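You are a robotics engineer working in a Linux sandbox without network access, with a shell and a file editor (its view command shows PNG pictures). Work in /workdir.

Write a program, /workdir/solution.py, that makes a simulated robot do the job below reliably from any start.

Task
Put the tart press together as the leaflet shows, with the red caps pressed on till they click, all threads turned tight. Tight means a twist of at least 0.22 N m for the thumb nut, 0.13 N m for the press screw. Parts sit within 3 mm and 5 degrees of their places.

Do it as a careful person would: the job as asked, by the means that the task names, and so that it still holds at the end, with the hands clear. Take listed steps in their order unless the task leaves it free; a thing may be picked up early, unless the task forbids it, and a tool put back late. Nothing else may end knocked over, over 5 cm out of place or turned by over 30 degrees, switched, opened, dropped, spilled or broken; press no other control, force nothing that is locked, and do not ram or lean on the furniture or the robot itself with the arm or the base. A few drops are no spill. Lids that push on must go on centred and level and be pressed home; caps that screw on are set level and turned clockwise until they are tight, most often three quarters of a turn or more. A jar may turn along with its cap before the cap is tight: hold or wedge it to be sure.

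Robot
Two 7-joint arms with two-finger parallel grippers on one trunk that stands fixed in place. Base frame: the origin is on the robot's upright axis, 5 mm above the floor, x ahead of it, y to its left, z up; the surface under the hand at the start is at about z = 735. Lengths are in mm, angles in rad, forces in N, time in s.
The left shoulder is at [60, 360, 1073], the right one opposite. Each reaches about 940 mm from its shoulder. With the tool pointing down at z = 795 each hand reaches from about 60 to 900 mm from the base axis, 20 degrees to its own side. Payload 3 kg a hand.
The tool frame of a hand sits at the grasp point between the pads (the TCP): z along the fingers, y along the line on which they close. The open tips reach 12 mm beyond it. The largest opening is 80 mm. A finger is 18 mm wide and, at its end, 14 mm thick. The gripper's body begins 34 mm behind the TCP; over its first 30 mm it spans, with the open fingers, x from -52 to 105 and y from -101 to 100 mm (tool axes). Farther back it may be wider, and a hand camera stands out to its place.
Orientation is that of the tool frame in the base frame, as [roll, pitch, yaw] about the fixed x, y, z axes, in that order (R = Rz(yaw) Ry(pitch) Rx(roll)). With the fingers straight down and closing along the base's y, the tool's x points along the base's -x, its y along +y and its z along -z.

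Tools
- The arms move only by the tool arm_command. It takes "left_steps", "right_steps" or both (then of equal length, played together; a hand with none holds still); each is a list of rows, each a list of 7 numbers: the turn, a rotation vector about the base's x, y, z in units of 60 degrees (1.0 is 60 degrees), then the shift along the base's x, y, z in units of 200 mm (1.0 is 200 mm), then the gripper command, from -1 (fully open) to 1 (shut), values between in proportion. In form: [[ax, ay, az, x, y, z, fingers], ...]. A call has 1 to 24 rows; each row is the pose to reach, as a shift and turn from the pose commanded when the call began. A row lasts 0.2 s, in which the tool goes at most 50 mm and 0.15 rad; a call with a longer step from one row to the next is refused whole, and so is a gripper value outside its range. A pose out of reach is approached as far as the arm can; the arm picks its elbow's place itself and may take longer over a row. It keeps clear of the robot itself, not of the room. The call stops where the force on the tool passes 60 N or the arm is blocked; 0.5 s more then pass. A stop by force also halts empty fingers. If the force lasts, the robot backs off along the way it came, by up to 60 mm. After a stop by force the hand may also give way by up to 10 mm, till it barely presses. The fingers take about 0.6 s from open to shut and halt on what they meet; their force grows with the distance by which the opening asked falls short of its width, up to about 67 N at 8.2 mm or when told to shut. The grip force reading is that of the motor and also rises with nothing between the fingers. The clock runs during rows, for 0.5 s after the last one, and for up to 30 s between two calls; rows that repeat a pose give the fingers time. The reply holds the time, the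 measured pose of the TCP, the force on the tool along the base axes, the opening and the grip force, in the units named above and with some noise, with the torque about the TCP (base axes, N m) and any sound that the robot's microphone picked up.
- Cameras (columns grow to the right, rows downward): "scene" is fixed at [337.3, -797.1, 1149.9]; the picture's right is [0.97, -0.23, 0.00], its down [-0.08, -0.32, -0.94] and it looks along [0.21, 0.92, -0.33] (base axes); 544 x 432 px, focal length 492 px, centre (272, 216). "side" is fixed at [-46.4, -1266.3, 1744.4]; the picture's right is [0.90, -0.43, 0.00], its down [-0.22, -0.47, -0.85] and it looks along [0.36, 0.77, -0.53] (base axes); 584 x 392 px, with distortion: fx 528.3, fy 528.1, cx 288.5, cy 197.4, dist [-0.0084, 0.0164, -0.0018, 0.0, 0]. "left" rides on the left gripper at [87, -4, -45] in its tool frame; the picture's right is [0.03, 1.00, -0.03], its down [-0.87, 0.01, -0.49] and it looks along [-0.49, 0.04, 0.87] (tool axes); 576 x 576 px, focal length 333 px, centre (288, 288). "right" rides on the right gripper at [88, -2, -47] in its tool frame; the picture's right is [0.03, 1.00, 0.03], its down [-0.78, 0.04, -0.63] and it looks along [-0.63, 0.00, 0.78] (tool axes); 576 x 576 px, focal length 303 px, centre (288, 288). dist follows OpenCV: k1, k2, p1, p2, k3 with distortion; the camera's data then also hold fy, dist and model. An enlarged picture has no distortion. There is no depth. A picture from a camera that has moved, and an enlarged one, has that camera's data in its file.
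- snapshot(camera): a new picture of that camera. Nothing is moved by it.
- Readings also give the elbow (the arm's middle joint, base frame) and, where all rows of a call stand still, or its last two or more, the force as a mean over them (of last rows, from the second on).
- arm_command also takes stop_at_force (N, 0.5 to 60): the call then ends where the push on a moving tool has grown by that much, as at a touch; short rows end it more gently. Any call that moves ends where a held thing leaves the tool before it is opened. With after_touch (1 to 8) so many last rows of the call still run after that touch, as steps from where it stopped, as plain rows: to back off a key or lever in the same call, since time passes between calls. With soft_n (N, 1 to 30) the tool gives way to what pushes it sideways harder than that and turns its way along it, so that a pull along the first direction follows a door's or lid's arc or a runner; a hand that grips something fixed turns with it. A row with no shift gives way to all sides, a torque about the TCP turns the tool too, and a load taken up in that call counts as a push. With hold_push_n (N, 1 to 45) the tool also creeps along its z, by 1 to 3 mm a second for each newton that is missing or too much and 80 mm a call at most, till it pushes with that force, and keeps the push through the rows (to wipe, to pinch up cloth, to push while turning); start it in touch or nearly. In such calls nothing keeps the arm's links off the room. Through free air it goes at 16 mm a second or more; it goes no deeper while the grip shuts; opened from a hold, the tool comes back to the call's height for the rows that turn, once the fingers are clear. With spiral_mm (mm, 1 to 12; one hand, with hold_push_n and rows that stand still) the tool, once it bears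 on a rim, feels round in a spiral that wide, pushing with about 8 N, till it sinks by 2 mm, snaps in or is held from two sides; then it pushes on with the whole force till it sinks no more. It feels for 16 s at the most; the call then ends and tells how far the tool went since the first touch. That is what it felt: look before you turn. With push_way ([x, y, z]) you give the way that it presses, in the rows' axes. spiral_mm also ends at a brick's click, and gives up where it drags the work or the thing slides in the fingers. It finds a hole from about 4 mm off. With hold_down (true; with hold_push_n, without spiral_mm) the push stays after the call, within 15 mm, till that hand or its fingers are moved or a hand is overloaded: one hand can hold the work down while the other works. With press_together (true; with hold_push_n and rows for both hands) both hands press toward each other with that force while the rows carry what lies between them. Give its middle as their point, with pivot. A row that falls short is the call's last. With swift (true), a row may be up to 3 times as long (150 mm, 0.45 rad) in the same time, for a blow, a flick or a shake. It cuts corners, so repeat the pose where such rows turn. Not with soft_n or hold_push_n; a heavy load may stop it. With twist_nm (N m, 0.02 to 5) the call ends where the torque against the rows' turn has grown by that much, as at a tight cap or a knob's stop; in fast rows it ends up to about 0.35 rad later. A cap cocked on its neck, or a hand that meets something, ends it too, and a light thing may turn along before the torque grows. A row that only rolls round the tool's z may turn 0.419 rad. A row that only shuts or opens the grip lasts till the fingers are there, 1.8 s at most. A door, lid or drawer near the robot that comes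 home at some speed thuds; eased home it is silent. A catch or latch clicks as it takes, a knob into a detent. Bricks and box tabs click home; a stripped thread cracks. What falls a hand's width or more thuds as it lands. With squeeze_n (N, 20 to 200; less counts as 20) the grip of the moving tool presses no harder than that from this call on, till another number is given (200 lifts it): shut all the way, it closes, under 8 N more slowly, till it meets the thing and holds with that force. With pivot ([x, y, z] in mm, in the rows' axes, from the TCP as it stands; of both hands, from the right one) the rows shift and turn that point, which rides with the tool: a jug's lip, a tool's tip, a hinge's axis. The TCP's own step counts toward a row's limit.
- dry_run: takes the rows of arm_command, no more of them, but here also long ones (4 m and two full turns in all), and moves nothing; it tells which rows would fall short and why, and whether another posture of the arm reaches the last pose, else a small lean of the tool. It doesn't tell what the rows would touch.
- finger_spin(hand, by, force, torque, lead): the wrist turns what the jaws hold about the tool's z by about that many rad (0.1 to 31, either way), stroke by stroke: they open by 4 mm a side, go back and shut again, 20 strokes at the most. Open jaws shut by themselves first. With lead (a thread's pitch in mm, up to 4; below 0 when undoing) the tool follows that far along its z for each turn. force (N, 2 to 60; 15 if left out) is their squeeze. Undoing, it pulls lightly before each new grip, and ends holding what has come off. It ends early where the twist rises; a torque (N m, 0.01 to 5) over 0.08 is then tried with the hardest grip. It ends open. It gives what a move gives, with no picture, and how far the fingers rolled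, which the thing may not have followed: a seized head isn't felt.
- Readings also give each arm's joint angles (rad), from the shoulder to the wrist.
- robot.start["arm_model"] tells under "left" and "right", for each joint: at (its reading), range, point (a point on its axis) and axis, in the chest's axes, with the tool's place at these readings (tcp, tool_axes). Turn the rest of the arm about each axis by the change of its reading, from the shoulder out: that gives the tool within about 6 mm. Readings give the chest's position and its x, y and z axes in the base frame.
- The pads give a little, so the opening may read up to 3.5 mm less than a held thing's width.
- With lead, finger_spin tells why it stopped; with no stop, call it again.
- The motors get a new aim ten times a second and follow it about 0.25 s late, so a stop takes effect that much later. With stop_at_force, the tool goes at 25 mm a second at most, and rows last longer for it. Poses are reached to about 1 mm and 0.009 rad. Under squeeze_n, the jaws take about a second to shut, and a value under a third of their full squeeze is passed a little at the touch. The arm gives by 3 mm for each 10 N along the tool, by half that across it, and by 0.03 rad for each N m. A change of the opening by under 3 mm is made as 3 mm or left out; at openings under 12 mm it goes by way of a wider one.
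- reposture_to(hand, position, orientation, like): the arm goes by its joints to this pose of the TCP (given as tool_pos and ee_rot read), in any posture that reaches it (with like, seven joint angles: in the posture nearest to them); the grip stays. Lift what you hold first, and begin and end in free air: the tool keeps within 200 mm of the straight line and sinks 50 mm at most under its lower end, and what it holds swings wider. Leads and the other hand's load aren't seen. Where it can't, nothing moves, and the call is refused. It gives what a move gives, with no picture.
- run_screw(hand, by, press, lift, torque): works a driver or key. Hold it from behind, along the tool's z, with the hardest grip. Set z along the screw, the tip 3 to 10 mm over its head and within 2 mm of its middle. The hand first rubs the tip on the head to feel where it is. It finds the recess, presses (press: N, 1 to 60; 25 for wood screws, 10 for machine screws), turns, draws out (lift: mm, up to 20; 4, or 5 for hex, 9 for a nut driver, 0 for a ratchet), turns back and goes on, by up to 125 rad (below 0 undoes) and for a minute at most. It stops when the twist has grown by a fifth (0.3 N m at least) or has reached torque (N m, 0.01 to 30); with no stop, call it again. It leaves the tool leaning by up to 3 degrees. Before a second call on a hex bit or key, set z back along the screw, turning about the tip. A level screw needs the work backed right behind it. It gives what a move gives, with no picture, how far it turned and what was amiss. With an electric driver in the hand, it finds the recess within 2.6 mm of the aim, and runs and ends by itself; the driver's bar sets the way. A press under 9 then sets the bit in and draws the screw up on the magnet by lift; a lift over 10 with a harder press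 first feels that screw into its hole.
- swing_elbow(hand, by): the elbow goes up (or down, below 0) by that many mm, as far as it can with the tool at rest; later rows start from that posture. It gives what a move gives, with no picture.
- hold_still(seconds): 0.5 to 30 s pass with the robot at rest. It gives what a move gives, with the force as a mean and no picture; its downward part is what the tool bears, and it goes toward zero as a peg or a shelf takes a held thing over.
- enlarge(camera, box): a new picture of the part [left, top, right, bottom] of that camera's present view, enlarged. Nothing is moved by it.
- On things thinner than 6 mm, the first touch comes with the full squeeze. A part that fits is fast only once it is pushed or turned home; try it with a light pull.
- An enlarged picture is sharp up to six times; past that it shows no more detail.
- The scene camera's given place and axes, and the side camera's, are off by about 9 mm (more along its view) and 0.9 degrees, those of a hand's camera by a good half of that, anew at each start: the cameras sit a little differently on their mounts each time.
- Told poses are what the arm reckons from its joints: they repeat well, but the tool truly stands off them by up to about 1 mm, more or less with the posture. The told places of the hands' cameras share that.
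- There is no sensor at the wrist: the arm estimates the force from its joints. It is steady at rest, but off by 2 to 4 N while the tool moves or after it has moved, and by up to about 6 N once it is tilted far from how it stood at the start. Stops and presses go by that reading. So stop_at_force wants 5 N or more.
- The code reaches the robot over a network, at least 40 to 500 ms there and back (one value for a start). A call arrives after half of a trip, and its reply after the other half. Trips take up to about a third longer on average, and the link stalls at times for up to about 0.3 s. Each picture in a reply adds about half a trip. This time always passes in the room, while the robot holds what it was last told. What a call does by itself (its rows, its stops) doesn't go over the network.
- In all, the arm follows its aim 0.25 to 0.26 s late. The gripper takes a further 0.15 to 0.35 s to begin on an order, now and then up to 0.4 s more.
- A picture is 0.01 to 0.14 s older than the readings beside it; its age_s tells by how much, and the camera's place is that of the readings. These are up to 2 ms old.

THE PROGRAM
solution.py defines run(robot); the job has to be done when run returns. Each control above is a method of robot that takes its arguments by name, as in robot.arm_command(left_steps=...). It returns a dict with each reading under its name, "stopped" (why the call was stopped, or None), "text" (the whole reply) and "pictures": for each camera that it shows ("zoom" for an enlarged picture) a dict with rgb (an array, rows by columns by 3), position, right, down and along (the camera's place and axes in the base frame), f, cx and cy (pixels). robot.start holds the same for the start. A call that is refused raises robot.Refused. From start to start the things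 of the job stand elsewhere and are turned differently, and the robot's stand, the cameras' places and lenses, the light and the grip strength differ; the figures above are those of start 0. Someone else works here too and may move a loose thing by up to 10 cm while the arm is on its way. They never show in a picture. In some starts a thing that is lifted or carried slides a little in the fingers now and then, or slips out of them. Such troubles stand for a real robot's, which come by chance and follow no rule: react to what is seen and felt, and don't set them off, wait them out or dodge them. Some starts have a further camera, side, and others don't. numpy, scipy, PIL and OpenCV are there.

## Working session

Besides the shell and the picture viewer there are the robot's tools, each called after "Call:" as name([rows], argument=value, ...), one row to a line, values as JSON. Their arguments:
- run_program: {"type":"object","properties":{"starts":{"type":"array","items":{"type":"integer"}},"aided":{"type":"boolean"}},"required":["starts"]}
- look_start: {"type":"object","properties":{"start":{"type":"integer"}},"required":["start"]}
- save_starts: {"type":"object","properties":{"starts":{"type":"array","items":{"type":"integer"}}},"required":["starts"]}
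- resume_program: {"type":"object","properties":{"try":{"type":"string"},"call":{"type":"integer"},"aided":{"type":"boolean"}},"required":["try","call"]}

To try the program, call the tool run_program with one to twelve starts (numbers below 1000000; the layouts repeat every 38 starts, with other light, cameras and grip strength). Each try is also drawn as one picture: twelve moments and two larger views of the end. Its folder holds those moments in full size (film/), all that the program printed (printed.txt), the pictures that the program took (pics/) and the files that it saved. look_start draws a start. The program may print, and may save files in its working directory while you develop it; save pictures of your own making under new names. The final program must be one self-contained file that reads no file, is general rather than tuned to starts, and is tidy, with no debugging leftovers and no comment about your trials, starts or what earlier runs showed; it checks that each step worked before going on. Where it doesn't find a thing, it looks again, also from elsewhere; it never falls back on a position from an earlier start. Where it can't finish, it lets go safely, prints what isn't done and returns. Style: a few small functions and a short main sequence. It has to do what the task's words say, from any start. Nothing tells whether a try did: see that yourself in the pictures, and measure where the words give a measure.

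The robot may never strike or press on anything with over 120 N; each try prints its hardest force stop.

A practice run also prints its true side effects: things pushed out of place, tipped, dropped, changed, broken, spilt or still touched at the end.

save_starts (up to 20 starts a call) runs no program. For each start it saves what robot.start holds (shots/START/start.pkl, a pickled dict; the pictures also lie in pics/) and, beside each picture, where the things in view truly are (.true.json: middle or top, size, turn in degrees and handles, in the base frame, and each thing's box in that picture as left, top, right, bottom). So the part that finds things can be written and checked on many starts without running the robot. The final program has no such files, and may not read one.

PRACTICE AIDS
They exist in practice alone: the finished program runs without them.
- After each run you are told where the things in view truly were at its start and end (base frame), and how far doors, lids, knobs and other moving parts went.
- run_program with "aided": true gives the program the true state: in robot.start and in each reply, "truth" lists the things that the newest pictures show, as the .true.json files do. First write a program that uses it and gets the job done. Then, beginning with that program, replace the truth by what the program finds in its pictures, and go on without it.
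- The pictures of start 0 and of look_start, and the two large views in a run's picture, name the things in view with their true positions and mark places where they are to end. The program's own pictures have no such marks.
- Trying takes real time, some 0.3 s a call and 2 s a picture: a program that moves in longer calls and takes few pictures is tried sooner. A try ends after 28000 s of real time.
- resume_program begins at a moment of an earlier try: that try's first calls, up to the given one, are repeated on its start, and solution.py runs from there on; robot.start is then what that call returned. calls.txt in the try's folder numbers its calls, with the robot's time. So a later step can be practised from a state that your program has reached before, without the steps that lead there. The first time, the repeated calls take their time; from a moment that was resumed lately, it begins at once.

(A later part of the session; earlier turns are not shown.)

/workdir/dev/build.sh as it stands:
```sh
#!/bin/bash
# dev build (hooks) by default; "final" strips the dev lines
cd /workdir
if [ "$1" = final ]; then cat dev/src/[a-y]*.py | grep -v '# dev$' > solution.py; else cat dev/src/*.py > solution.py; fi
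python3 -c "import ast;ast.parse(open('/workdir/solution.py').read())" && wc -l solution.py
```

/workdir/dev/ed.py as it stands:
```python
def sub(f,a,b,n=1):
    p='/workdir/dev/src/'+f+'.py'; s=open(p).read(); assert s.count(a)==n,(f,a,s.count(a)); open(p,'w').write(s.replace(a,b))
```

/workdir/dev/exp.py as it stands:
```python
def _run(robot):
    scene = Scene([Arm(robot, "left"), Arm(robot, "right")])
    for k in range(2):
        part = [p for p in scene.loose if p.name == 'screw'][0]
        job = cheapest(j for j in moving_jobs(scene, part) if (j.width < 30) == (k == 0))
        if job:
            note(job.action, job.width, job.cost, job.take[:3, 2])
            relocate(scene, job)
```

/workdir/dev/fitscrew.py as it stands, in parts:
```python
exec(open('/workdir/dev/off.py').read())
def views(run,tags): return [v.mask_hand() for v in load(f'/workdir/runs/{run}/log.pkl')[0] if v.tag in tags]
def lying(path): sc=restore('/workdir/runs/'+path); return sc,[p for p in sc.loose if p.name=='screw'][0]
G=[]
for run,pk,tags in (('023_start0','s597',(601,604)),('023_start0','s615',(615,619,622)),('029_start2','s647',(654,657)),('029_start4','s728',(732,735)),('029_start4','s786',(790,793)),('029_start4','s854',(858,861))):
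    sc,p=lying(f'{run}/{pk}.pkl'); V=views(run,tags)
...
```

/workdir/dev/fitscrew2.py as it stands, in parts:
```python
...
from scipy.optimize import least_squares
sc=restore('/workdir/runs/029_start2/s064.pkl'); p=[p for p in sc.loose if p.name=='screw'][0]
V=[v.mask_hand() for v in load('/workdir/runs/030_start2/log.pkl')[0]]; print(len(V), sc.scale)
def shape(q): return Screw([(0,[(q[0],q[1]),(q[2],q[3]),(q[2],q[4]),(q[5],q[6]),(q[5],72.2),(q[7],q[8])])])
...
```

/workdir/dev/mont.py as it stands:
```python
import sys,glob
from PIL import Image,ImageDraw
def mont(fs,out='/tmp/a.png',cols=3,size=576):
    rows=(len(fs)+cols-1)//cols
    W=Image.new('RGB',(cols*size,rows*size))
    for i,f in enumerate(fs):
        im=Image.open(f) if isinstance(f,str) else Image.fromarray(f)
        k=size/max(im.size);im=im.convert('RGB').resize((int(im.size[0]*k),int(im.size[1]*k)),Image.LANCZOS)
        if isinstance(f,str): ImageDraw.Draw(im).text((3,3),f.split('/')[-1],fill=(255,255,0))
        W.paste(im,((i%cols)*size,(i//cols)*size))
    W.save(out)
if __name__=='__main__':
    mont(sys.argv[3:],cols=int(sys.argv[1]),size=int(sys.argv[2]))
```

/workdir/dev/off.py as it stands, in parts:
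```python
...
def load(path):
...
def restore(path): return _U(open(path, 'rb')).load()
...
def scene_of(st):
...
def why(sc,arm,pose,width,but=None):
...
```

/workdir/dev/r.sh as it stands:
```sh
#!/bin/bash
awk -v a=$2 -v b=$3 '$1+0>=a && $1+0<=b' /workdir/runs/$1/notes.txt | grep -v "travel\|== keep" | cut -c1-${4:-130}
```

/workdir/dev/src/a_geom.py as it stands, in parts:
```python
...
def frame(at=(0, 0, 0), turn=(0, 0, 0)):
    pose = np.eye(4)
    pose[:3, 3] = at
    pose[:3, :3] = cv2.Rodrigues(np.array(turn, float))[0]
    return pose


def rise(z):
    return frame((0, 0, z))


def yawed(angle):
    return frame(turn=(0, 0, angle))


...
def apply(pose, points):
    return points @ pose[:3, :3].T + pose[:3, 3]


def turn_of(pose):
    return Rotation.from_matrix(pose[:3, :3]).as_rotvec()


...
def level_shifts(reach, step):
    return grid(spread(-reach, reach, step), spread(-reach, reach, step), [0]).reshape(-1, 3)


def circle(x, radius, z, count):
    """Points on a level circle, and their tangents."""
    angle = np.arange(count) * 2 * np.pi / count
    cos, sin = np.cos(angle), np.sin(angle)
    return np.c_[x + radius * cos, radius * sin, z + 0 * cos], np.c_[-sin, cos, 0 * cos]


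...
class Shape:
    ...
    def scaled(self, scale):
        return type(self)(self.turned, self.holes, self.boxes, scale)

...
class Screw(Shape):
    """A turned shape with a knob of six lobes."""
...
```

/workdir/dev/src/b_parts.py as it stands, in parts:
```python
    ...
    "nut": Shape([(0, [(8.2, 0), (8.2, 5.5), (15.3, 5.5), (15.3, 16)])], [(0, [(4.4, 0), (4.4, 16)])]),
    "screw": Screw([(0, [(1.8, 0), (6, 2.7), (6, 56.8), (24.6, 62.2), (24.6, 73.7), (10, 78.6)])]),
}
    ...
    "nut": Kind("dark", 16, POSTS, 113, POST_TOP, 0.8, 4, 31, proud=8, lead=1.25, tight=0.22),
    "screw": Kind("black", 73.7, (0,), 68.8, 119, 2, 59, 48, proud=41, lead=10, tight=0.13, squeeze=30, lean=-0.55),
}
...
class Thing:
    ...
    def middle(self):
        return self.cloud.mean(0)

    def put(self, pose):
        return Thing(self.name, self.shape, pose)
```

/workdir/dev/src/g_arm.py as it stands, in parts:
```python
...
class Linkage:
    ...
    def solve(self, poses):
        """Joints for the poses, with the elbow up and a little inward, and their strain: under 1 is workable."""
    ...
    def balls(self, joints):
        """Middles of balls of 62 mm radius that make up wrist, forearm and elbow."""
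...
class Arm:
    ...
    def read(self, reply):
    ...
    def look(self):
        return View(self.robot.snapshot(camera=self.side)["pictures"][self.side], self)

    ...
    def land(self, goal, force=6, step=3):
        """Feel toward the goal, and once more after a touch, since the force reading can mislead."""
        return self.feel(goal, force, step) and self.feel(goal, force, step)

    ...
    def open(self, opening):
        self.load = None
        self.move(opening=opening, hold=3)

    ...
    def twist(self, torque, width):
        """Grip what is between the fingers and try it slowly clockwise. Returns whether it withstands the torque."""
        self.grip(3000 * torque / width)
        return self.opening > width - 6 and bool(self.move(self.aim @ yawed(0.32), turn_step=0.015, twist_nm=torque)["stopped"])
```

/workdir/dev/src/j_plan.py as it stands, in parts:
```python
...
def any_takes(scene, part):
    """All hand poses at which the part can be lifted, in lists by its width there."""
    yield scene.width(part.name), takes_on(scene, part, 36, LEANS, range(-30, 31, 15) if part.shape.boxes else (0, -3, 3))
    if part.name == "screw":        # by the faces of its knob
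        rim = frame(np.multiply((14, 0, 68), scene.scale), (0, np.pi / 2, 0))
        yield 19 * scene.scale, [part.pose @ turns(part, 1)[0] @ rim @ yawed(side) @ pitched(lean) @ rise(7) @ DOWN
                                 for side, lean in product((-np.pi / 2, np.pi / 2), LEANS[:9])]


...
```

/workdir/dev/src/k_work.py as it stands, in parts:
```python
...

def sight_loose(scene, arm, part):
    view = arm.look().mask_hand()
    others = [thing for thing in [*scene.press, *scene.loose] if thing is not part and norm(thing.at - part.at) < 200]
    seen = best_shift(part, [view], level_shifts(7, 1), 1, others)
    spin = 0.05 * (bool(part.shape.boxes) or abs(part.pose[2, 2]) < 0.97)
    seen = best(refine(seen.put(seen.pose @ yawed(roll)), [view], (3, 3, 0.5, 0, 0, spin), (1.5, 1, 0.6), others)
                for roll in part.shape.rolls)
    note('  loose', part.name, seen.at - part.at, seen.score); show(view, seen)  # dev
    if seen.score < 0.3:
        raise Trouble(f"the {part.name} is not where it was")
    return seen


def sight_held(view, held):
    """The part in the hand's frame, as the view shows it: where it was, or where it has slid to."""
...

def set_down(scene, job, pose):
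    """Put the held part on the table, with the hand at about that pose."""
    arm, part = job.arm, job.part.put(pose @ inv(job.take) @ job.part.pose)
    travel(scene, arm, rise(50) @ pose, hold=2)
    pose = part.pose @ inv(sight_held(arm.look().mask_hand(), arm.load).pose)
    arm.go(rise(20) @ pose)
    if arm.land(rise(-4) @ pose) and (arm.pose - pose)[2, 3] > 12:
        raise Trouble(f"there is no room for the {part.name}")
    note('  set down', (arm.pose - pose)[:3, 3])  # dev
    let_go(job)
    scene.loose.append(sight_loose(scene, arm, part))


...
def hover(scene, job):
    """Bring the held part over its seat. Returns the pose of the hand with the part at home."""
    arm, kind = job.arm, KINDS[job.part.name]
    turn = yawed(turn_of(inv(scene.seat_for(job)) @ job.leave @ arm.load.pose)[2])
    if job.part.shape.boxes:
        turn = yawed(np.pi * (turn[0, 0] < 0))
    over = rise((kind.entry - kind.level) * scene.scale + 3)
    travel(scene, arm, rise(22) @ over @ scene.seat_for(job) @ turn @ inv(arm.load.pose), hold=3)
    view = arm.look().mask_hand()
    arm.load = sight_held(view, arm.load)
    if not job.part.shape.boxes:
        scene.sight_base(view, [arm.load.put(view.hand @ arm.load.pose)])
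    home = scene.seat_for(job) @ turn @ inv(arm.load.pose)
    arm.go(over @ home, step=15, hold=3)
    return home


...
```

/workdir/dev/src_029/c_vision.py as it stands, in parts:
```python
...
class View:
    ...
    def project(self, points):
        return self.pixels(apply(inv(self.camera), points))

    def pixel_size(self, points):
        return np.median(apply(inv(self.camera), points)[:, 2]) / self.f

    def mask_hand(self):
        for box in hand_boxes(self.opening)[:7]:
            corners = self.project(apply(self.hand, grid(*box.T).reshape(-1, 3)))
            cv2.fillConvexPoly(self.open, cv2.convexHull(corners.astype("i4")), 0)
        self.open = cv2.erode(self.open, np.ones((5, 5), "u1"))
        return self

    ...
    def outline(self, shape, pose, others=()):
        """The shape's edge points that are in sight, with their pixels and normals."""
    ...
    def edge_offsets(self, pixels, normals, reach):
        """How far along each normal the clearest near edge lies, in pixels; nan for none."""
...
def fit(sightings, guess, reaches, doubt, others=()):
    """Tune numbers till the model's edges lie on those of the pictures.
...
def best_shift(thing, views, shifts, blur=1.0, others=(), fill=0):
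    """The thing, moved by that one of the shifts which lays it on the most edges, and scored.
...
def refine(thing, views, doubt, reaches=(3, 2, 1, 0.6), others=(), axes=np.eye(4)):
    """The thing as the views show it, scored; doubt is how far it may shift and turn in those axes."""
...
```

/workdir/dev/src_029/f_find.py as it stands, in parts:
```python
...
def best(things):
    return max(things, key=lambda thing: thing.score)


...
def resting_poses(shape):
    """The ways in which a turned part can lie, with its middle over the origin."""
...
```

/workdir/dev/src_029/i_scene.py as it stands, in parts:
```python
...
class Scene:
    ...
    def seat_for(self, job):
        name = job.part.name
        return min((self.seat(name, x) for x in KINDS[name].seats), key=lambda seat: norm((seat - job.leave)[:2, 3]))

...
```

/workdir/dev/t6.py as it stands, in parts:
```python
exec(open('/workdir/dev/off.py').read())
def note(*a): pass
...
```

Call:
run_program(starts=[3,13], aided=true)

```text
start 3: the program ran to its end; ended at 199 s after 105 calls; force stops 2, the hardest at 80 N; side effects: none; picture: runs/031_start3/film.png
truly, at the start (base frame, mm): press die middle [447.0, 325.0, 754.0], turned -175.0 degrees; fluted tart tin middle [822.0, -199.0, 754.0], turned 52.0 degrees; press plunger middle [527.0, -32.0, 773.0], turned -119.0 degrees; stop sleeve middle [493.0, 35.0, 766.0], turned -104.0 degrees; guide bush middle [385.0, -199.0, 755.0], turned 87.0 degrees; press die middle [438.0, -115.0, 754.0], turned 153.0 degrees; fluted tart tin middle [541.0, -99.0, 754.0], turned 102.0 degrees; press plunger middle [834.0, 365.0, 773.0], turned -107.0 degrees; stop sleeve middle [601.0, -167.0, 766.0], turned -173.0 degrees;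 guide bush middle [583.0, 309.0, 755.0], turned -8.0 degrees; ram bar middle [703.0, 83.0, 751.0], turned -96.0 degrees; thrust pad middle [423.0, 228.0, 754.0], turned 44.0 degrees; press bridge middle [775.0, 141.0, 753.0], turned -99.0 degrees; plunger cap middle [461.0, -354.0, 754.0], turned 62.0 degrees; thumb nut middle [801.0, -126.0, 753.0], turned 151.0 degrees; plunger cap middle [706.0, 394.0, 754.0], turned 164.0 degrees
truly, at the end (base frame, mm): press die middle [447.0, 325.0, 754.0], turned -175.0 degrees; fluted tart tin middle [822.0, -199.0, 754.0], turned 52.0 degrees; press plunger middle [527.0, -32.0, 773.0], turned -119.0 degrees; stop sleeve middle [493.0, 35.0, 766.0], turned -104.0 degrees; guide bush middle [385.0, -199.0, 755.0], turned 87.0 degrees; press die middle [438.0, -115.0, 754.0], turned 153.0 degrees; fluted tart tin middle [541.0, -99.0, 754.0], turned 102.0 degrees; press plunger middle [834.0, 365.0, 773.0], turned -107.0 degrees; stop sleeve middle [601.0, -167.0, 766.0], turned -173.0 degrees; guide bush middle [583.0, 309.0, 755.0], turned -8.0 degrees; ram bar middle [703.0, 83.0, 751.0], turned -96.0 degrees; thrust pad middle [423.0, 228.0, 754.0], turned 44.0 degrees; press bridge middle [775.0, 141.0, 753.0], turned -99.0 degrees; plunger cap middle [461.0, -354.0, 754.0], turned 62.0 degrees; thumb nut middle [801.0, -126.0, 753.0], turned 151.0 degrees; plunger cap middle [706.0, 394.0, 754.0], turned 164.0 degrees
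e Trouble(f"the {part.name} is not where it was")
<run_path>.Trouble: the screw is not where it was

start 13: the program ran to its end; ended at 152 s after 71 calls; force stops 0; side effects: none; picture: runs/031_start13/film.png
truly, at the start (base frame, mm): press die middle [517.0, -344.0, 750.0], turned -175.0 degrees; fluted tart tin middle [406.0, -237.0, 750.0], turned -63.0 degrees; press plunger middle [736.0, -384.0, 770.0], turned 104.0 degrees; stop sleeve middle [559.0, 181.0, 763.0], turned 110.0 degrees; guide bush middle [716.0, 149.0, 751.0], turned 38.0 degrees; press die middle [749.0, -250.0, 750.0], turned 85.0 degrees; fluted tart tin middle [452.0, -446.0, 750.0], turned 2.0 degrees; press plunger middle [371.0, -175.0, 770.0], turned 114.0 degrees; stop sleeve middle [597.0, 403.0, 763.0], turned 130.0 degrees; guide bush middle [653.0, 265.0, 751.0], turned -1.0 degrees; ram bar middle [761.0, -14.0, 747.0], turned -92.0 degrees; thrust pad middle [396.0, 53.0, 750.0], turned 77.0 degrees; press bridge middle [687.0, -6.0, 749.0], turned 84.0 degrees; plunger cap middle [467.0, -369.0, 750.0], turned 43.0 degrees; thumb nut middle [455.0, 327.0, 749.0], turned -164.0 degrees; plunger cap middle [399.0, -64.0, 750.0], turned 162.0 degrees
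truly, at the end (base frame, mm): press die middle [517.0, -344.0, 750.0], turned -175.0 degrees; fluted tart tin middle [406.0, -237.0, 750.0], turned -63.0 degrees; press plunger middle [736.0, -384.0, 770.0], turned 104.0 degrees; stop sleeve middle [559.0, 181.0, 763.0], turned 110.0 degrees; guide bush middle [716.0, 149.0, 751.0], turned 38.0 degrees; press die middle [749.0, -250.0, 750.0], turned 85.0 degrees; fluted tart tin middle [452.0, -446.0, 750.0], turned 2.0 degrees; press plunger middle [371.0, -175.0, 770.0], turned 114.0 degrees; stop sleeve middle [597.0, 403.0, 763.0], turned 130.0 degrees; guide bush middle [653.0, 265.0, 751.0], turned -1.0 degrees; ram bar middle [761.0, -14.0, 747.0], turned -92.0 degrees; thrust pad middle [396.0, 53.0, 750.0], turned 77.0 degrees; press bridge middle [687.0, -6.0, 749.0], turned 84.0 degrees; plunger cap middle [467.0, -369.0, 750.0], turned 43.0 degrees; thumb nut middle [455.0, 327.0, 749.0], turned -164.0 degrees; plunger cap middle [399.0, -64.0, 750.0], turned 162.0 degrees
e {held.name} is not between the fingers")
<run_path>.Trouble: the screw is not between the fingers
```

```bash
cd /workdir && for s in 3 13; do dev/r.sh 031_start$s 64 200 120 | grep -v "loose [0-9]"; done
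```

```text
64 move 18.02 9.76 [-0.35 -0.06 -0.94]
68   loose screw [1.61 -0.33 -0.05] 0.40
71   held screw [-0.99 0.01 0.20] [-0.23 149.46 -0.11] 0.29 0.45 SLID
72   gripped 0.48 [-1.70 3.00 2.20]
77   held screw [0.14 0.06 0.28] [0.01 0.25 0.01] 0.41 0.44 
80   set down [-0.08 0.10 0.18]
83   loose screw [1.76 0.38 -0.10] 0.49
83 move 45.52 8.74 [-0.00 -0.03 -1.00]
90   loose screw [3.17 -1.60 -0.01] 0.49
93   held screw [0.08 0.13 0.05] [0.03 9.56 -0.04] 0.53 0.55 
94   gripped -1.82 [1.70 0.10 -0.90]
99   held screw [-0.13 -0.07 -0.01] [0.08 -4.57 -0.32] 0.52 0.54 
101    * arm_command {'stopped in row 7 (left hand)': 'the force on the tool passed its limit at 80 N (the readings are 
101    move left [-0.96 -9.20 -8.94] [-10.87 4.65 -4.60] [-0.70 -2.20 0.10]
102   set down [-1.83 2.06 8.53]
103    * arm_command {'stopped in row 1 (left hand)': 'the force on the tool passed its limit at 60 N (the readings are 
103    move left [0.50 1.04 -0.63] [-28.40 5.83 -12.27] [-0.60 -3.40 1.10]
105   loose screw [2.16 -7.06 0.01] 0.29
105   File "<string>", line 8, in _run
105 == end sim 198.90 real 152.63
64 move 18.64 11.70 [-0.20 0.22 -0.95]
68   loose screw [-1.82 -4.45 -0.04] 0.36
71   held screw [-0.07 0.12 0.57] [-0.20 0.16 0.08] 0.22 0.25 
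71   File "<string>", line 8, in _run
71 == end sim 151.70 real 112.01
```

```bash
cd /workdir && python3 dev/mont.py 4 450 runs/031_start3/o068* runs/031_start3/o071* runs/031_start3/o099* runs/031_start3/o105* runs/031_start13/o068* runs/031_start13/o071* runs/031_start3/o083* runs/031_start3/o093*
```

```text
(no output)
```

View /tmp/a.png

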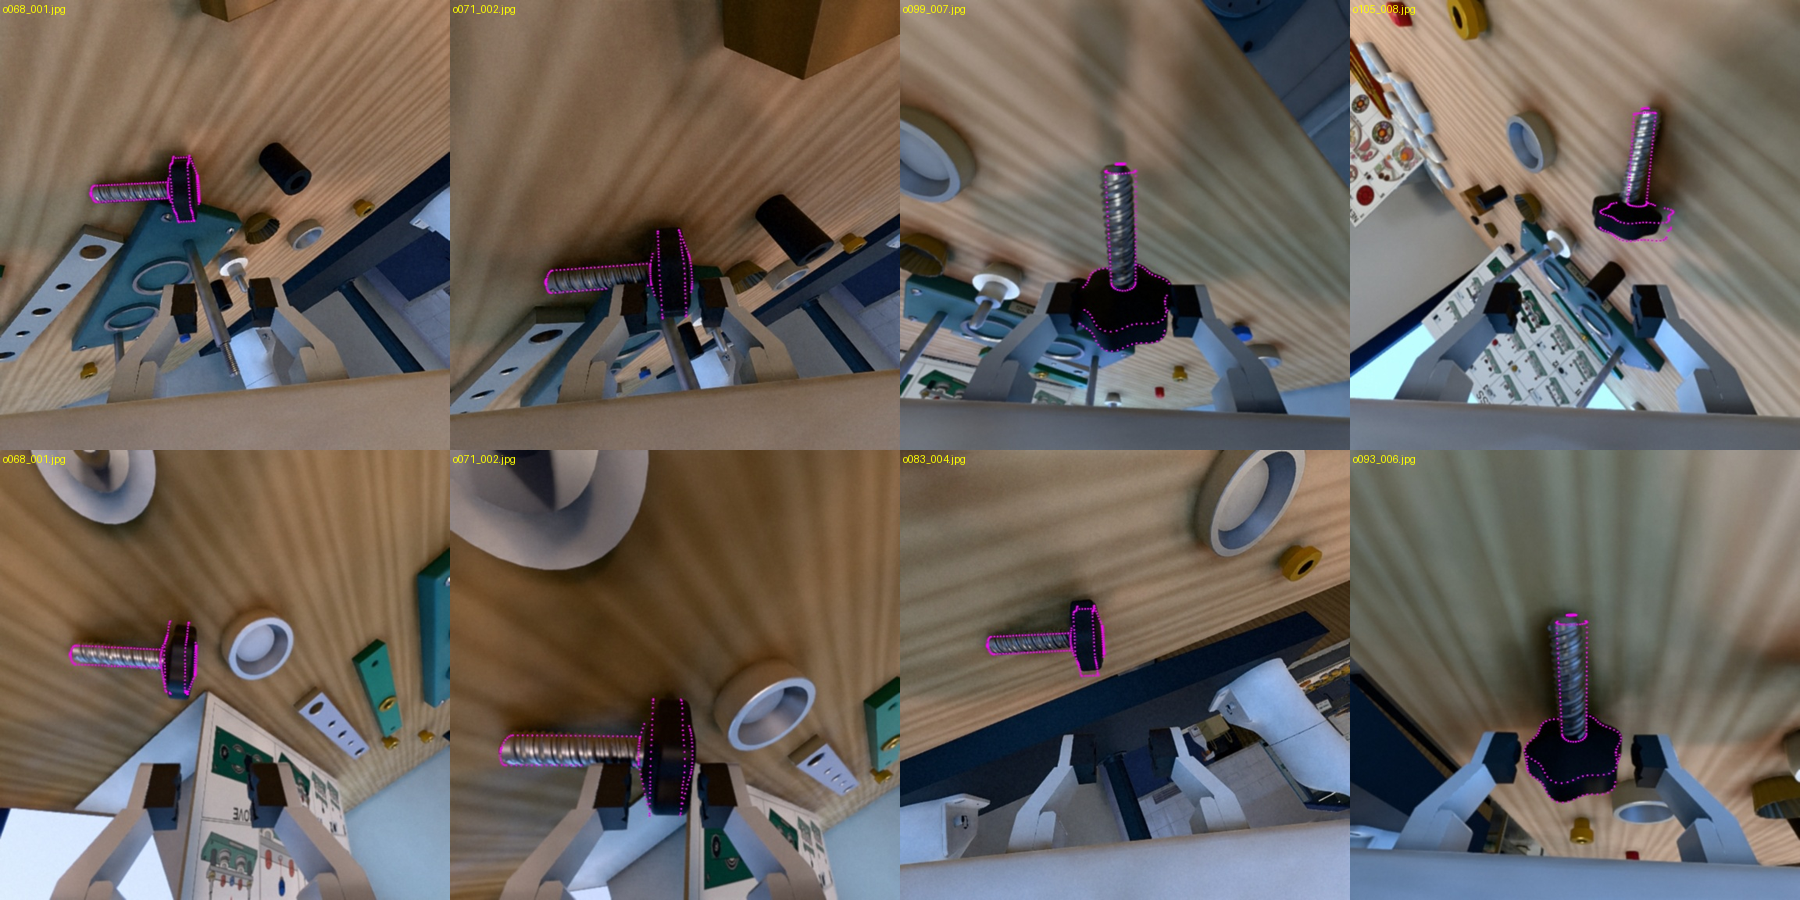

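```bash
cd /workdir && ls runs/031_start3/film; sed -n '99,106p' runs/031_start3/calls.txt; dev/r.sh 031_start3 101 103 700 | grep '\*'; python3 dev/mont.py 3 660 $(ls runs/031_start3/film/* | tail -4 | head -3)
```

```text
00_0s.png
01_12s.png
02_24s.png
03_46s.png
04_61s.png
05_74s.png
06_91s.png
07_106s.png
08_139s.png
09_164s.png
10_187s.png
11_199s.png
99 188.3 s snapshot
100 192.5 s arm_command
101 194.3 s arm_command
102 195.6 s arm_command
103 196.5 s arm_command
104 198.9 s arm_command
105 199.0 s snapshot
101    * arm_command {'stopped in row 7 (left hand)': 'the force on the tool passed its limit at 80 N (the readings are from after the stop); the commanded pose is now the measured one'}
103    * arm_command {'stopped in row 1 (left hand)': 'the force on the tool passed its limit at 60 N (the readings are from after the stop); the commanded pose is now the measured one'}
```

View /tmp/a.png

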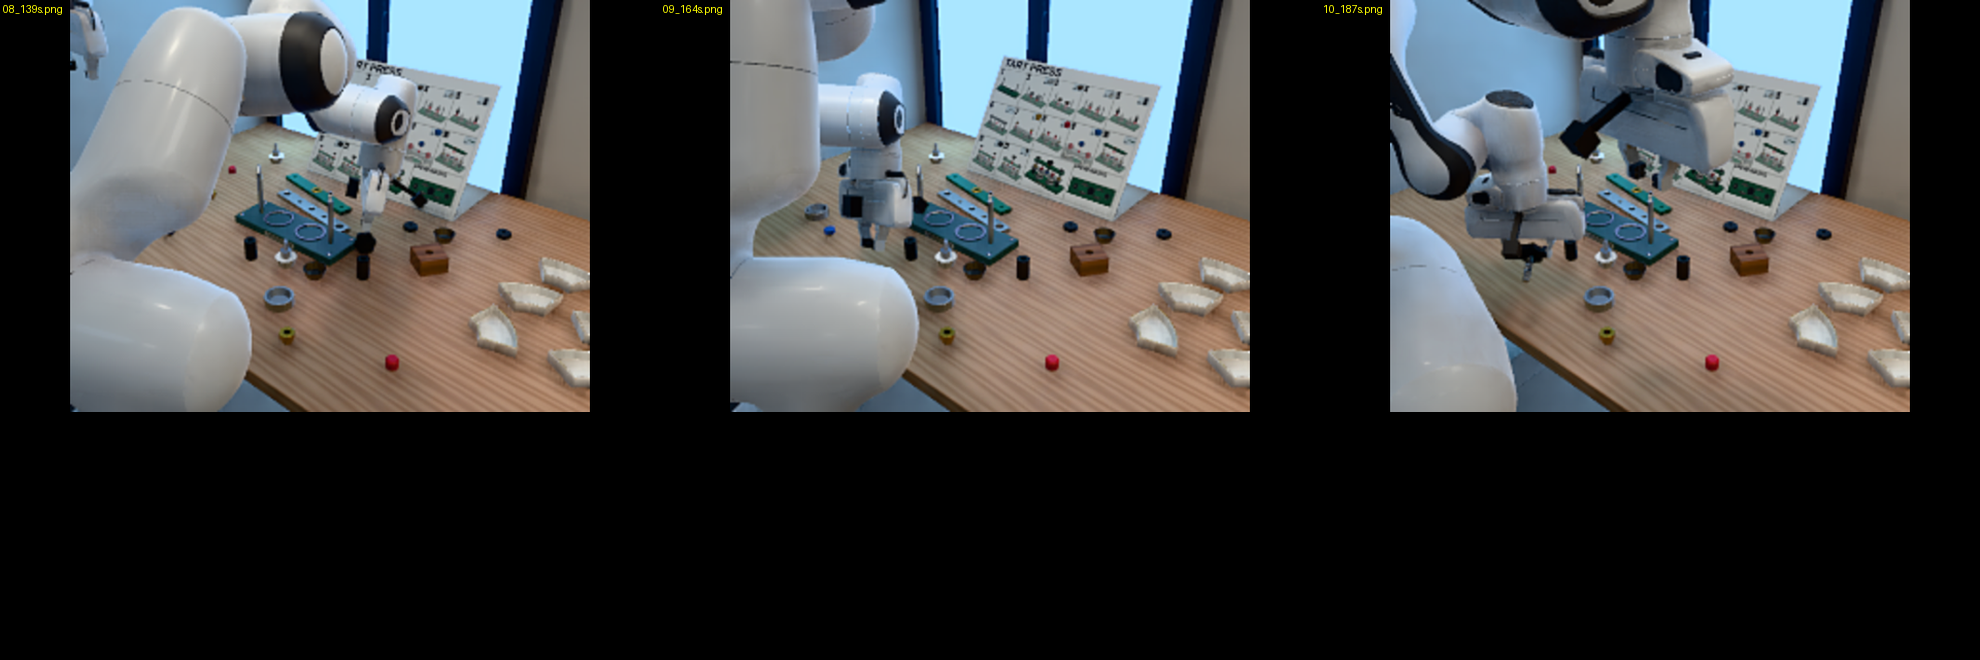

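```bash
cd /workdir && python3 - <<'E'
exec(open('dev/off.py').read())
sc=scene_of(3); V=load('runs/031_start3/log.pkl')[0]
for v in V:
    if v.tag in (77,83,93,99,105):
        arm=sc.arms[v.arm.side=='right']; p=rise(-50*(v.tag in(77,99))-60*(v.tag in (83,105)))@v.hand
        print(v.tag,v.arm.side,p[:3,3]-(0,0,sc.table),p[:3,0],p[:3,2],arm.links.solve([p])[0][0],why(sc,arm,p,45))
print(arm.links.balls(arm.links.solve([p])[0])[0]-(0,0,sc.table))
E
grep posture runs/031_start3/notes.txt | cut -c1-200; python3 - <<'E'
import cv2
a=cv2.imread('/workdir/runs/031_start3/film.png'); print(a.shape); cv2.imwrite('/tmp/a.png',a[int(a.shape[0]*.55):])
E
```

```text
77 right [381.1   -4.7   43.75] [ 0.98 -0.09 -0.19] [-0.2  -0.29 -0.94] [ 1.    0.48 -0.15  2.18  0.04  0.84 -2.26] strain [0. 0.] 
83 right [385.5   -4.5   43.55] [ 0.94 -0.13 -0.32] [-0.34 -0.27 -0.9 ] [ 0.97  0.53 -0.16  2.09  0.18  0.98 -2.37] strain [0. 0.] 
93 left [386.    -7.    33.35] [ 0.02  1.   -0.03] [ 0.   -0.03 -1.  ] [ 1.01  0.44 -0.13  2.41  0.26  0.29 -0.95] strain [0.54 0.  ] 
99 left [384.2    4.5   32.65] [-0.73 -0.69 -0.03] [ 0.02  0.02 -1.  ] [ 0.98  0.42 -0.13  2.43  0.07  0.29  1.55] strain [0.52 0.43] 
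105 left [378.6   11.1   37.75] [-0.84 -0.53 -0.1 ] [ 0.42 -0.52 -0.74] [ 0.99  0.68 -0.2   2.66 -0.17 -0.93  1.56] strain [4.61 1.3 ] 
[[202.3  139.39 127.02]
 [286.   193.28 136.53]
 [193.63 133.95 204.89]
 [277.33 187.85 214.4 ]
 [184.95 128.51 282.76]
 [268.65 182.41 292.27]
 [177.18 113.21 515.99]
 [257.85 186.66 530.09]]
(1000, 1280, 3)
```

View /tmp/a.png

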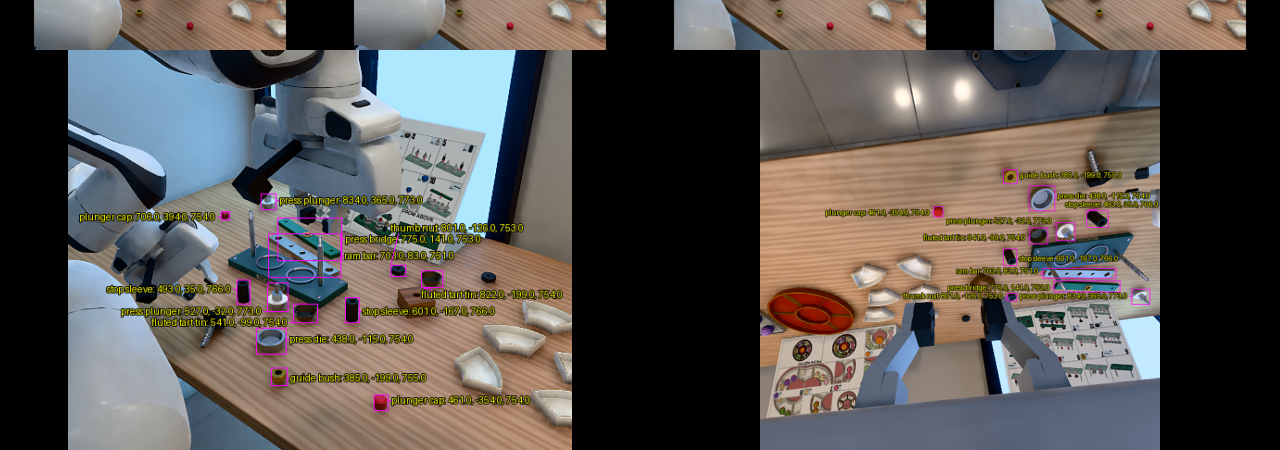

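```bash
cd /workdir && python3 - <<'E'
exec(open('dev/ed.py').read())
s=open('dev/src/k_work.py').read()
a=s.index('def sight_loose'); b=s.index("    note('  loose'")
s=s[:a]+'''def sight_loose(scene, view, part):
    """The part on the table as the view shows it, near the place where it is thought to be."""
    others = [thing for thing in [*scene.press, *scene.loose] if thing is not part and norm(thing.at - part.at) < 200]
    lies = bool(part.shape.boxes) or abs(part.pose[2, 2]) < 0.97
    swings = np.array((0, -3, 3, -6, 6) if lies else (0,)) / norm(part.cloud - part.middle, axis=1).max()
    guesses = [best_shift(part.put(frame(part.middle, (0, 0, swing)) @ frame(-part.middle) @ part.pose @ yawed(roll)),
                          [view], level_shifts(8, 1), 1, others) for swing, roll in product(swings, part.shape.rolls)]
    seen = best(refine(guess, [view], (3, 3, 0.5, 0, 0, 0.05 * lies), (1.5, 1, 0.6), others)
                for guess in sorted(guesses, key=lambda guess: -guess.score)[:4])
'''+s[b:]
open('dev/src/k_work.py','w').write(s)
sub('k_work','sight_loose(scene, arm, ','sight_loose(scene, arm.look().mask_hand(), ',3)
sub('k_work','''def set_down(scene, job, pose):''','''def hand_for(place, held, near):
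    """The hand's pose, near the given one, that brings the held part to the place."""
    turn = turn_of(inv(place) @ near @ held.pose)[2]
    return place @ yawed(np.pi * round(turn / np.pi) if held.shape.boxes else turn) @ inv(held.pose)


def set_down(scene, job, pose):''')
sub('k_work','pose = part.pose @ inv(sight_held(arm.look().mask_hand(), arm.load).pose)','pose = hand_for(part.pose, sight_held(arm.look().mask_hand(), arm.load), pose)')
sub('k_work','''    turn = yawed(turn_of(inv(scene.seat_for(job)) @ job.leave @ arm.load.pose)[2])
    if job.part.shape.boxes:
        turn = yawed(np.pi * (turn[0, 0] < 0))
''','')
sub('k_work','scene.seat_for(job) @ turn @ inv(arm.load.pose)','hand_for(scene.seat_for(job), arm.load, job.leave)',2)
E
cat > dev/t7.py <<'E'
exec(open('/workdir/dev/off.py').read())
def note(*a): pass
ims=[]
for run,st,pk,tags in (('031_start13',13,0,(68,71)),('031_start3',3,0,(68,71)),('029_start2',2,'s647',(654,657)),('029_start4',4,'s728',(732,735)),('029_start4',4,'s786',(790,793)),('023_start0',0,'s615',(619,622))):
    sc=scene_of(st); p=[p for p in sc.loose if p.name=='screw'][0]
    if pk:
        o=[p for p in restore(f'/workdir/runs/{run}/{pk}.pkl').loose if p.name=='screw'][0]
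        r=[r for r in resting_poses(p.shape) if 0<r[2,2]<.5][0]
        p=p.put(frame((*o.middle[:2],sc.table),(0,0,np.arctan2(o.pose[1,2],o.pose[0,2])))@r); sc.loose=[]
    V=[v.mask_hand() for v in load(f'/workdir/runs/{run}/log.pkl')[0] if v.tag in tags]
    seen=sight_loose(sc,V[0],p)
    def sight(n): return [(v,p.shape,seen.pose@rise(50)@frame(n[:3],n[3:6])@np.diag([n[6],n[6],n[7],1])@rise(-50)) for v in V]
    n=fit(sight,[0]*6+[1,1],(2.5,2,1.5,1,.7),[2,2,2,.03,.03,.2,.05,.05])
    T=p.put(sight(n)[0][2])
    print(run,f'{sc.scale:.3f} loose {seen.score:.2f}',n[:3],n[3:6]*1000,n[6:]*100,'score',round(best_shift(T,V,np.zeros((1,3)),.7).score,2),'heights',(apply(T.pose,np.array([[0,0,2.7],[0,0,67.5]])*sc.scale)[:,2]-sc.table)/sc.scale)
    v=V[1]; c=v.project(T.middle[None])[0].astype(int).clip(130,446); im=cv2.resize((255*(v.rgb[c[1]-130:c[1]+130,c[0]-130:c[0]+130]/255)**.6).astype('u1'),None,fx=2,fy=2,interpolation=cv2.INTER_CUBIC)
    for u in v.outline(p.shape,T.pose)[1]: cv2.circle(im,tuple((((u-c+130+.5)*2-.5)*16).round().astype(int)),12,(255,0,255),-1,cv2.LINE_AA,4)
    ims.append(im)
mont(ims,cols=3,size=520)
E
python3 dev/t7.py
```

```text
031_start13 0.982 loose 0.49 [ 0.39 -0.01 -0.11] [ 5.73 13.21 61.13] [100.57 100.4 ] score 0.47 heights [ 6.04 24.56]
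031_start3 0.950 loose 0.41 [-0.23  0.87  0.38] [24.08  7.75 28.66] [103.23  96.8 ] score 0.39 heights [ 7.78 25.35]
029_start2 0.985 loose 0.53 [-0.32  0.21  0.11] [  0.33  25.85 -54.67] [100.57  97.28] score 0.51 heights [ 7.59 24.84]
029_start4 0.973 loose 0.43 [ 0.38 -0.25  0.5 ] [ 0.43 19.42 36.75] [100.67  97.65] score 0.41 heights [ 6.74 24.44]
029_start4 0.973 loose 0.40 [-0.02  0.18 -0.47] [  0.52  26.12 -73.89] [101.25  98.07] score 0.43 heights [ 7.09 24.47]
023_start0 0.931 loose 0.43 [ 0.09  0.01 -0.29] [ 25.36  25.17 -13.35] [99.73 98.09] score 0.46 heights [ 7.65 24.44]
```

View /tmp/a.png

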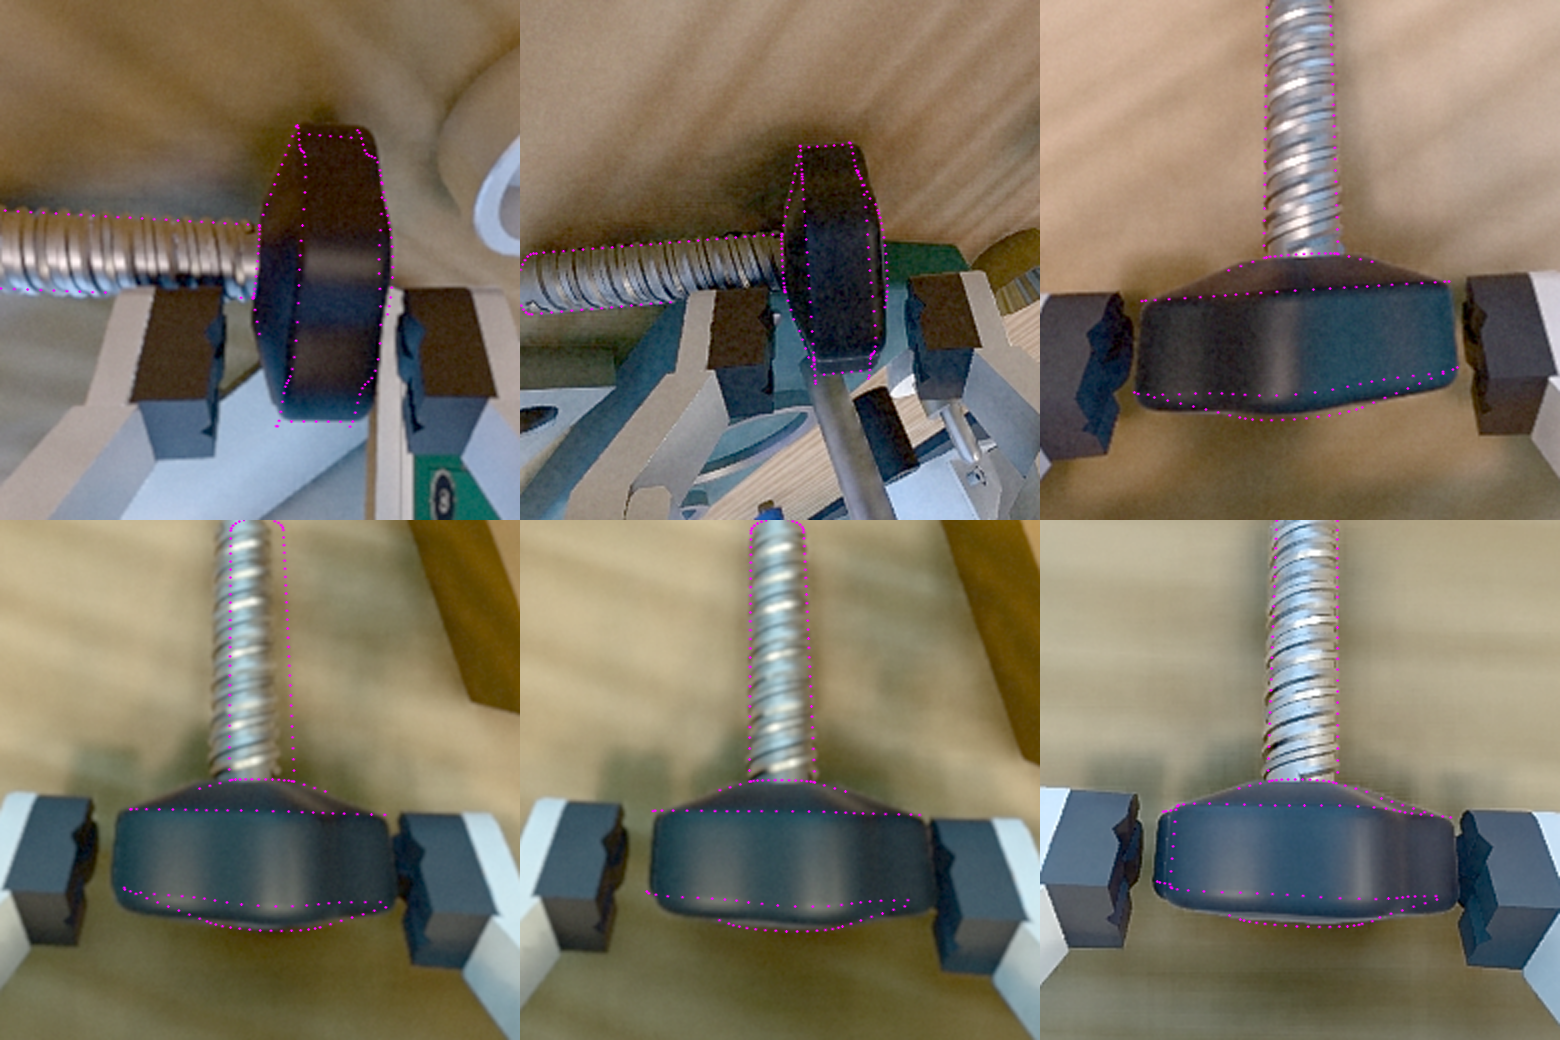

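```bash
cd /workdir && cat > dev/fitscrew3.py <<'E'
exec(open('/workdir/dev/off.py').read())
from scipy.optimize import least_squares
def note(*a): pass
def shape(q): return Screw([(0,[(q[0],q[1]),(q[2],q[3]),(q[2],q[4]),(q[5],61.7),(q[5],q[6]),(q[7],q[8])])])
q0=[2.5,0,6,2.7,57.3,24.6,75.5,12,78]
G=[]
for run,st,pk,tags in (('030_start2',2,'../029_start2/s064',range(999)),('031_start13',13,0,(68,71)),('031_start3',3,0,(68,71)),('029_start2',2,'s647',(654,657)),('029_start4',4,'s786',(790,793)),('029_start4',4,'s854',(858,861)),('023_start0',0,'s615',(619,622))):
    sc=scene_of(st); o=[p for p in (restore(f'/workdir/runs/{run}/{pk}.pkl') if pk else sc).loose if p.name=='screw'][0]
    S=shape(q0).scaled(sc.scale); r=[r for r in resting_poses(S) if 0<r[2,2]<.5][0]
    p=Thing('screw',S,frame((*o.middle[:2],sc.table),(0,0,np.arctan2(o.pose[1,2],o.pose[0,2])))@r); sc.loose=[]
    V=[v.mask_hand() for v in load(f'/workdir/runs/{run}/log.pkl')[0] if v.tag in tags]
    p=sight_loose(sc,V[0],p); print(run,round(p.score,2),end=' ')
    p=best(refine(p.put(p.pose@yawed(r)),V,(3,3,1,.01,.01,.05)) for r in np.arange(12)*np.pi/36); G.append((sc,p,V))
def pose_of(k,x): m=x[9+6*k:15+6*k]; return G[k][1].pose@rise(50)@frame(m[:3],m[3:])@rise(-50)
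n0=n=np.r_[q0,np.zeros(6*len(G))]; doubt=np.r_[[1,3,.5,2,3,2,2,3,2],[1,3,3,.05,.01,.2]*len(G)]
def warp(pts,q,qq,s):
    a,b=(np.array([(q[0],q[1]),(q[2],q[3]),(q[2],q[4]),(q[5],61.7),(q[5],q[6]),(q[7],q[8])])*s for q in (q,qq))
    k=np.interp(pts[:,2],a[:,1],b[:,0])/np.interp(pts[:,2],a[:,1],a[:,0])
    return np.c_[pts[:,:2]*k[:,None],np.interp(pts[:,2],a[:,1],b[:,1])]
for reach in (2,1.5,1.5,1,1,.7,.7):
    M=[];q=n[:9].copy()
    for k,(sc,p,V) in enumerate(G):
        sh=shape(q).scaled(sc.scale);pose=pose_of(k,n)
        for v in V:
            pts,px,nm=v.outline(sh,pose); size=v.pixel_size(apply(pose,pts)); o=v.edge_offsets(px,nm,max(reach/size,1.5)); g=np.isfinite(o)
            M.append((k,v,pts[g],(px+nm*o[:,None])[g],nm[g],size))
    def res(x):
        out=[(x-n0)/doubt*.5]
        for k,v,pts,px,nm,size in M: out.append(((v.project(apply(pose_of(k,x),warp(pts,q,x[:9],G[k][0].scale)))-px)*nm).sum(1)*size)
        return np.concatenate(out)
    n=least_squares(res,n,loss='cauchy',f_scale=reach/4,max_nfev=12,x_scale=doubt).x
print(n[:9]); ims=[]
for k,(sc,p,V) in enumerate(G):
    T=Thing('',shape(n[:9]).scaled(sc.scale),pose_of(k,n))
    print((apply(T.pose,np.array([[0,0,2.7],[0,0,61.7]])*sc.scale)[:,2]-sc.table)/sc.scale,round(np.degrees(np.arccos(T.pose[2,2])),1),round(best_shift(T,V,np.zeros((1,3)),.7).score,2), np.degrees(np.arctan2(*T.pose[2,:2][::-1]))%60)
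    v=V[1]; c=v.project(apply(T.pose,np.array([[0,0,40.]])))[0].astype(int).clip(130,446); im=cv2.resize((255*(v.rgb[c[1]-130:c[1]+130,c[0]-130:c[0]+130]/255)**.6).astype('u1'),None,fx=2,fy=2,interpolation=cv2.INTER_CUBIC)
    for u in v.outline(T.shape,T.pose)[1]: cv2.circle(im,tuple((((u-c+130+.5)*2-.5)*16).round().astype(int)),12,(255,0,255),-1,cv2.LINE_AA,4)
    ims.append(im)
mont(ims[1:],cols=3,size=450)
E
python3 dev/fitscrew3.py
```

```text
030_start2 0.54 031_start13 0.65 031_start3 0.55 029_start2 0.6 029_start4 0.53 029_start4 0.54 023_start0 0.56 [ 3.28  0.74  6.1   2.53 56.52 24.48 74.19 11.66 76.37]
[ 6.45 23.46] 73.2 0.55 59.75596939463546
[ 6.45 24.29] 72.4 0.57 57.61140759078975
[ 6.25 23.19] 73.3 0.48 13.764451002594257
[ 6.91 25.01] 72.1 0.56 28.20152010972359
[ 7.51 25.67] 72.1 0.53 21.868749440587123
[ 7.7  26.35] 71.6 0.54 24.118265437225375
[ 8.13 26.1 ] 72.3 0.53 22.393056758443066
```

View /tmp/a.png

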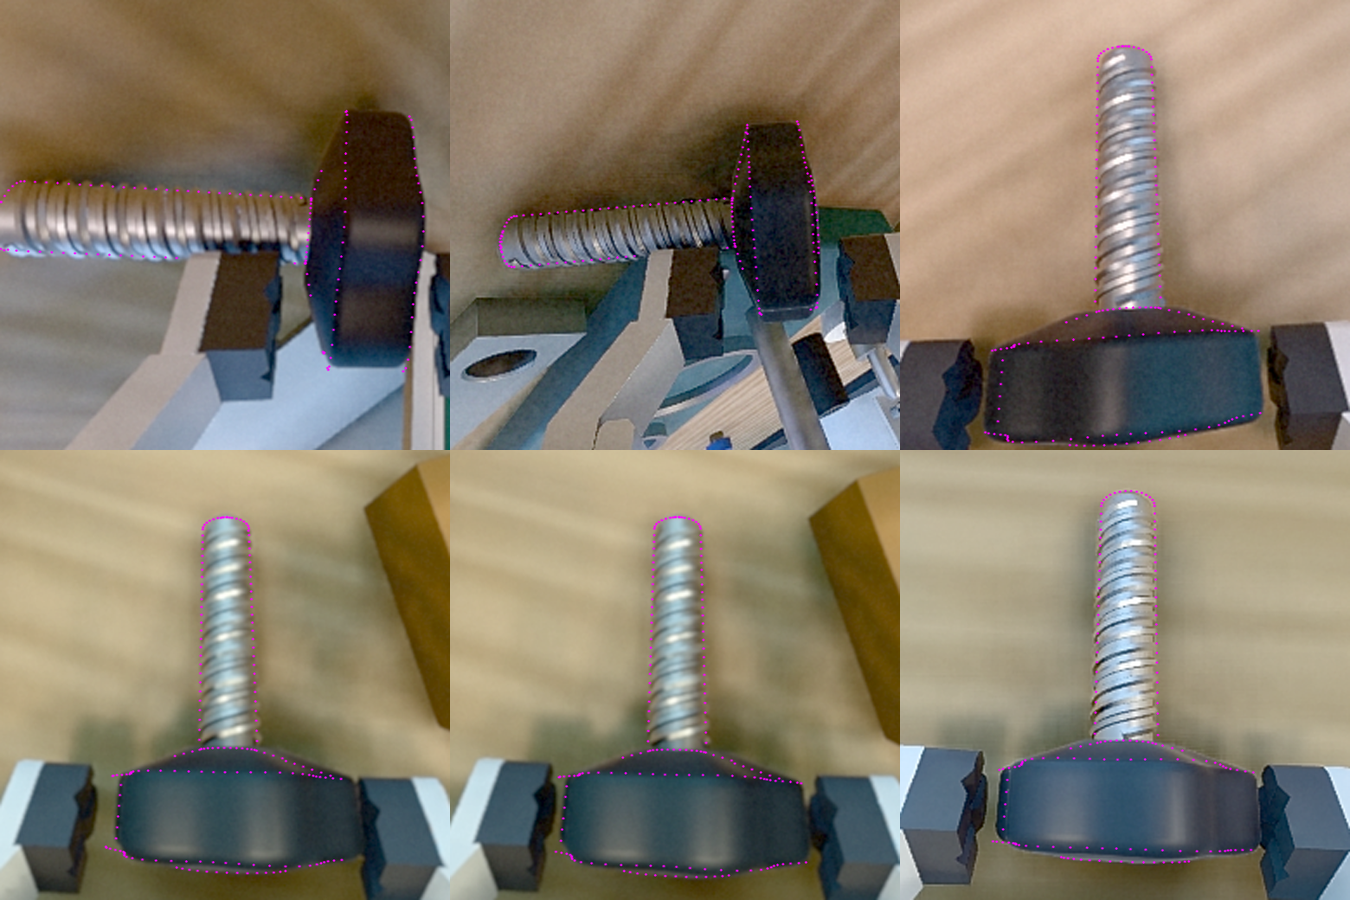

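```bash
cd /workdir && rm -f dev/exp.py dev/scene*.pkl && python3 - <<'E'
exec(open('dev/ed.py').read())
sub('b_parts','[(1.8, 0), (6, 2.7), (6, 56.8), (24.6, 62.2), (24.6, 73.7), (10, 78.6)]','[(3.3, 0), (6.1, 2), (6.1, 56), (24.5, 61.2), (24.5, 73.7), (11.7, 76)]')
sub('b_parts','68.8, 119, 2, 59, 48','69.3, 119, 2, 59, 48')
sub('j_plan','(14, 0, 68)','(14, 0, 67)')
E
dev/build.sh
```

```text
1490 solution.py
```

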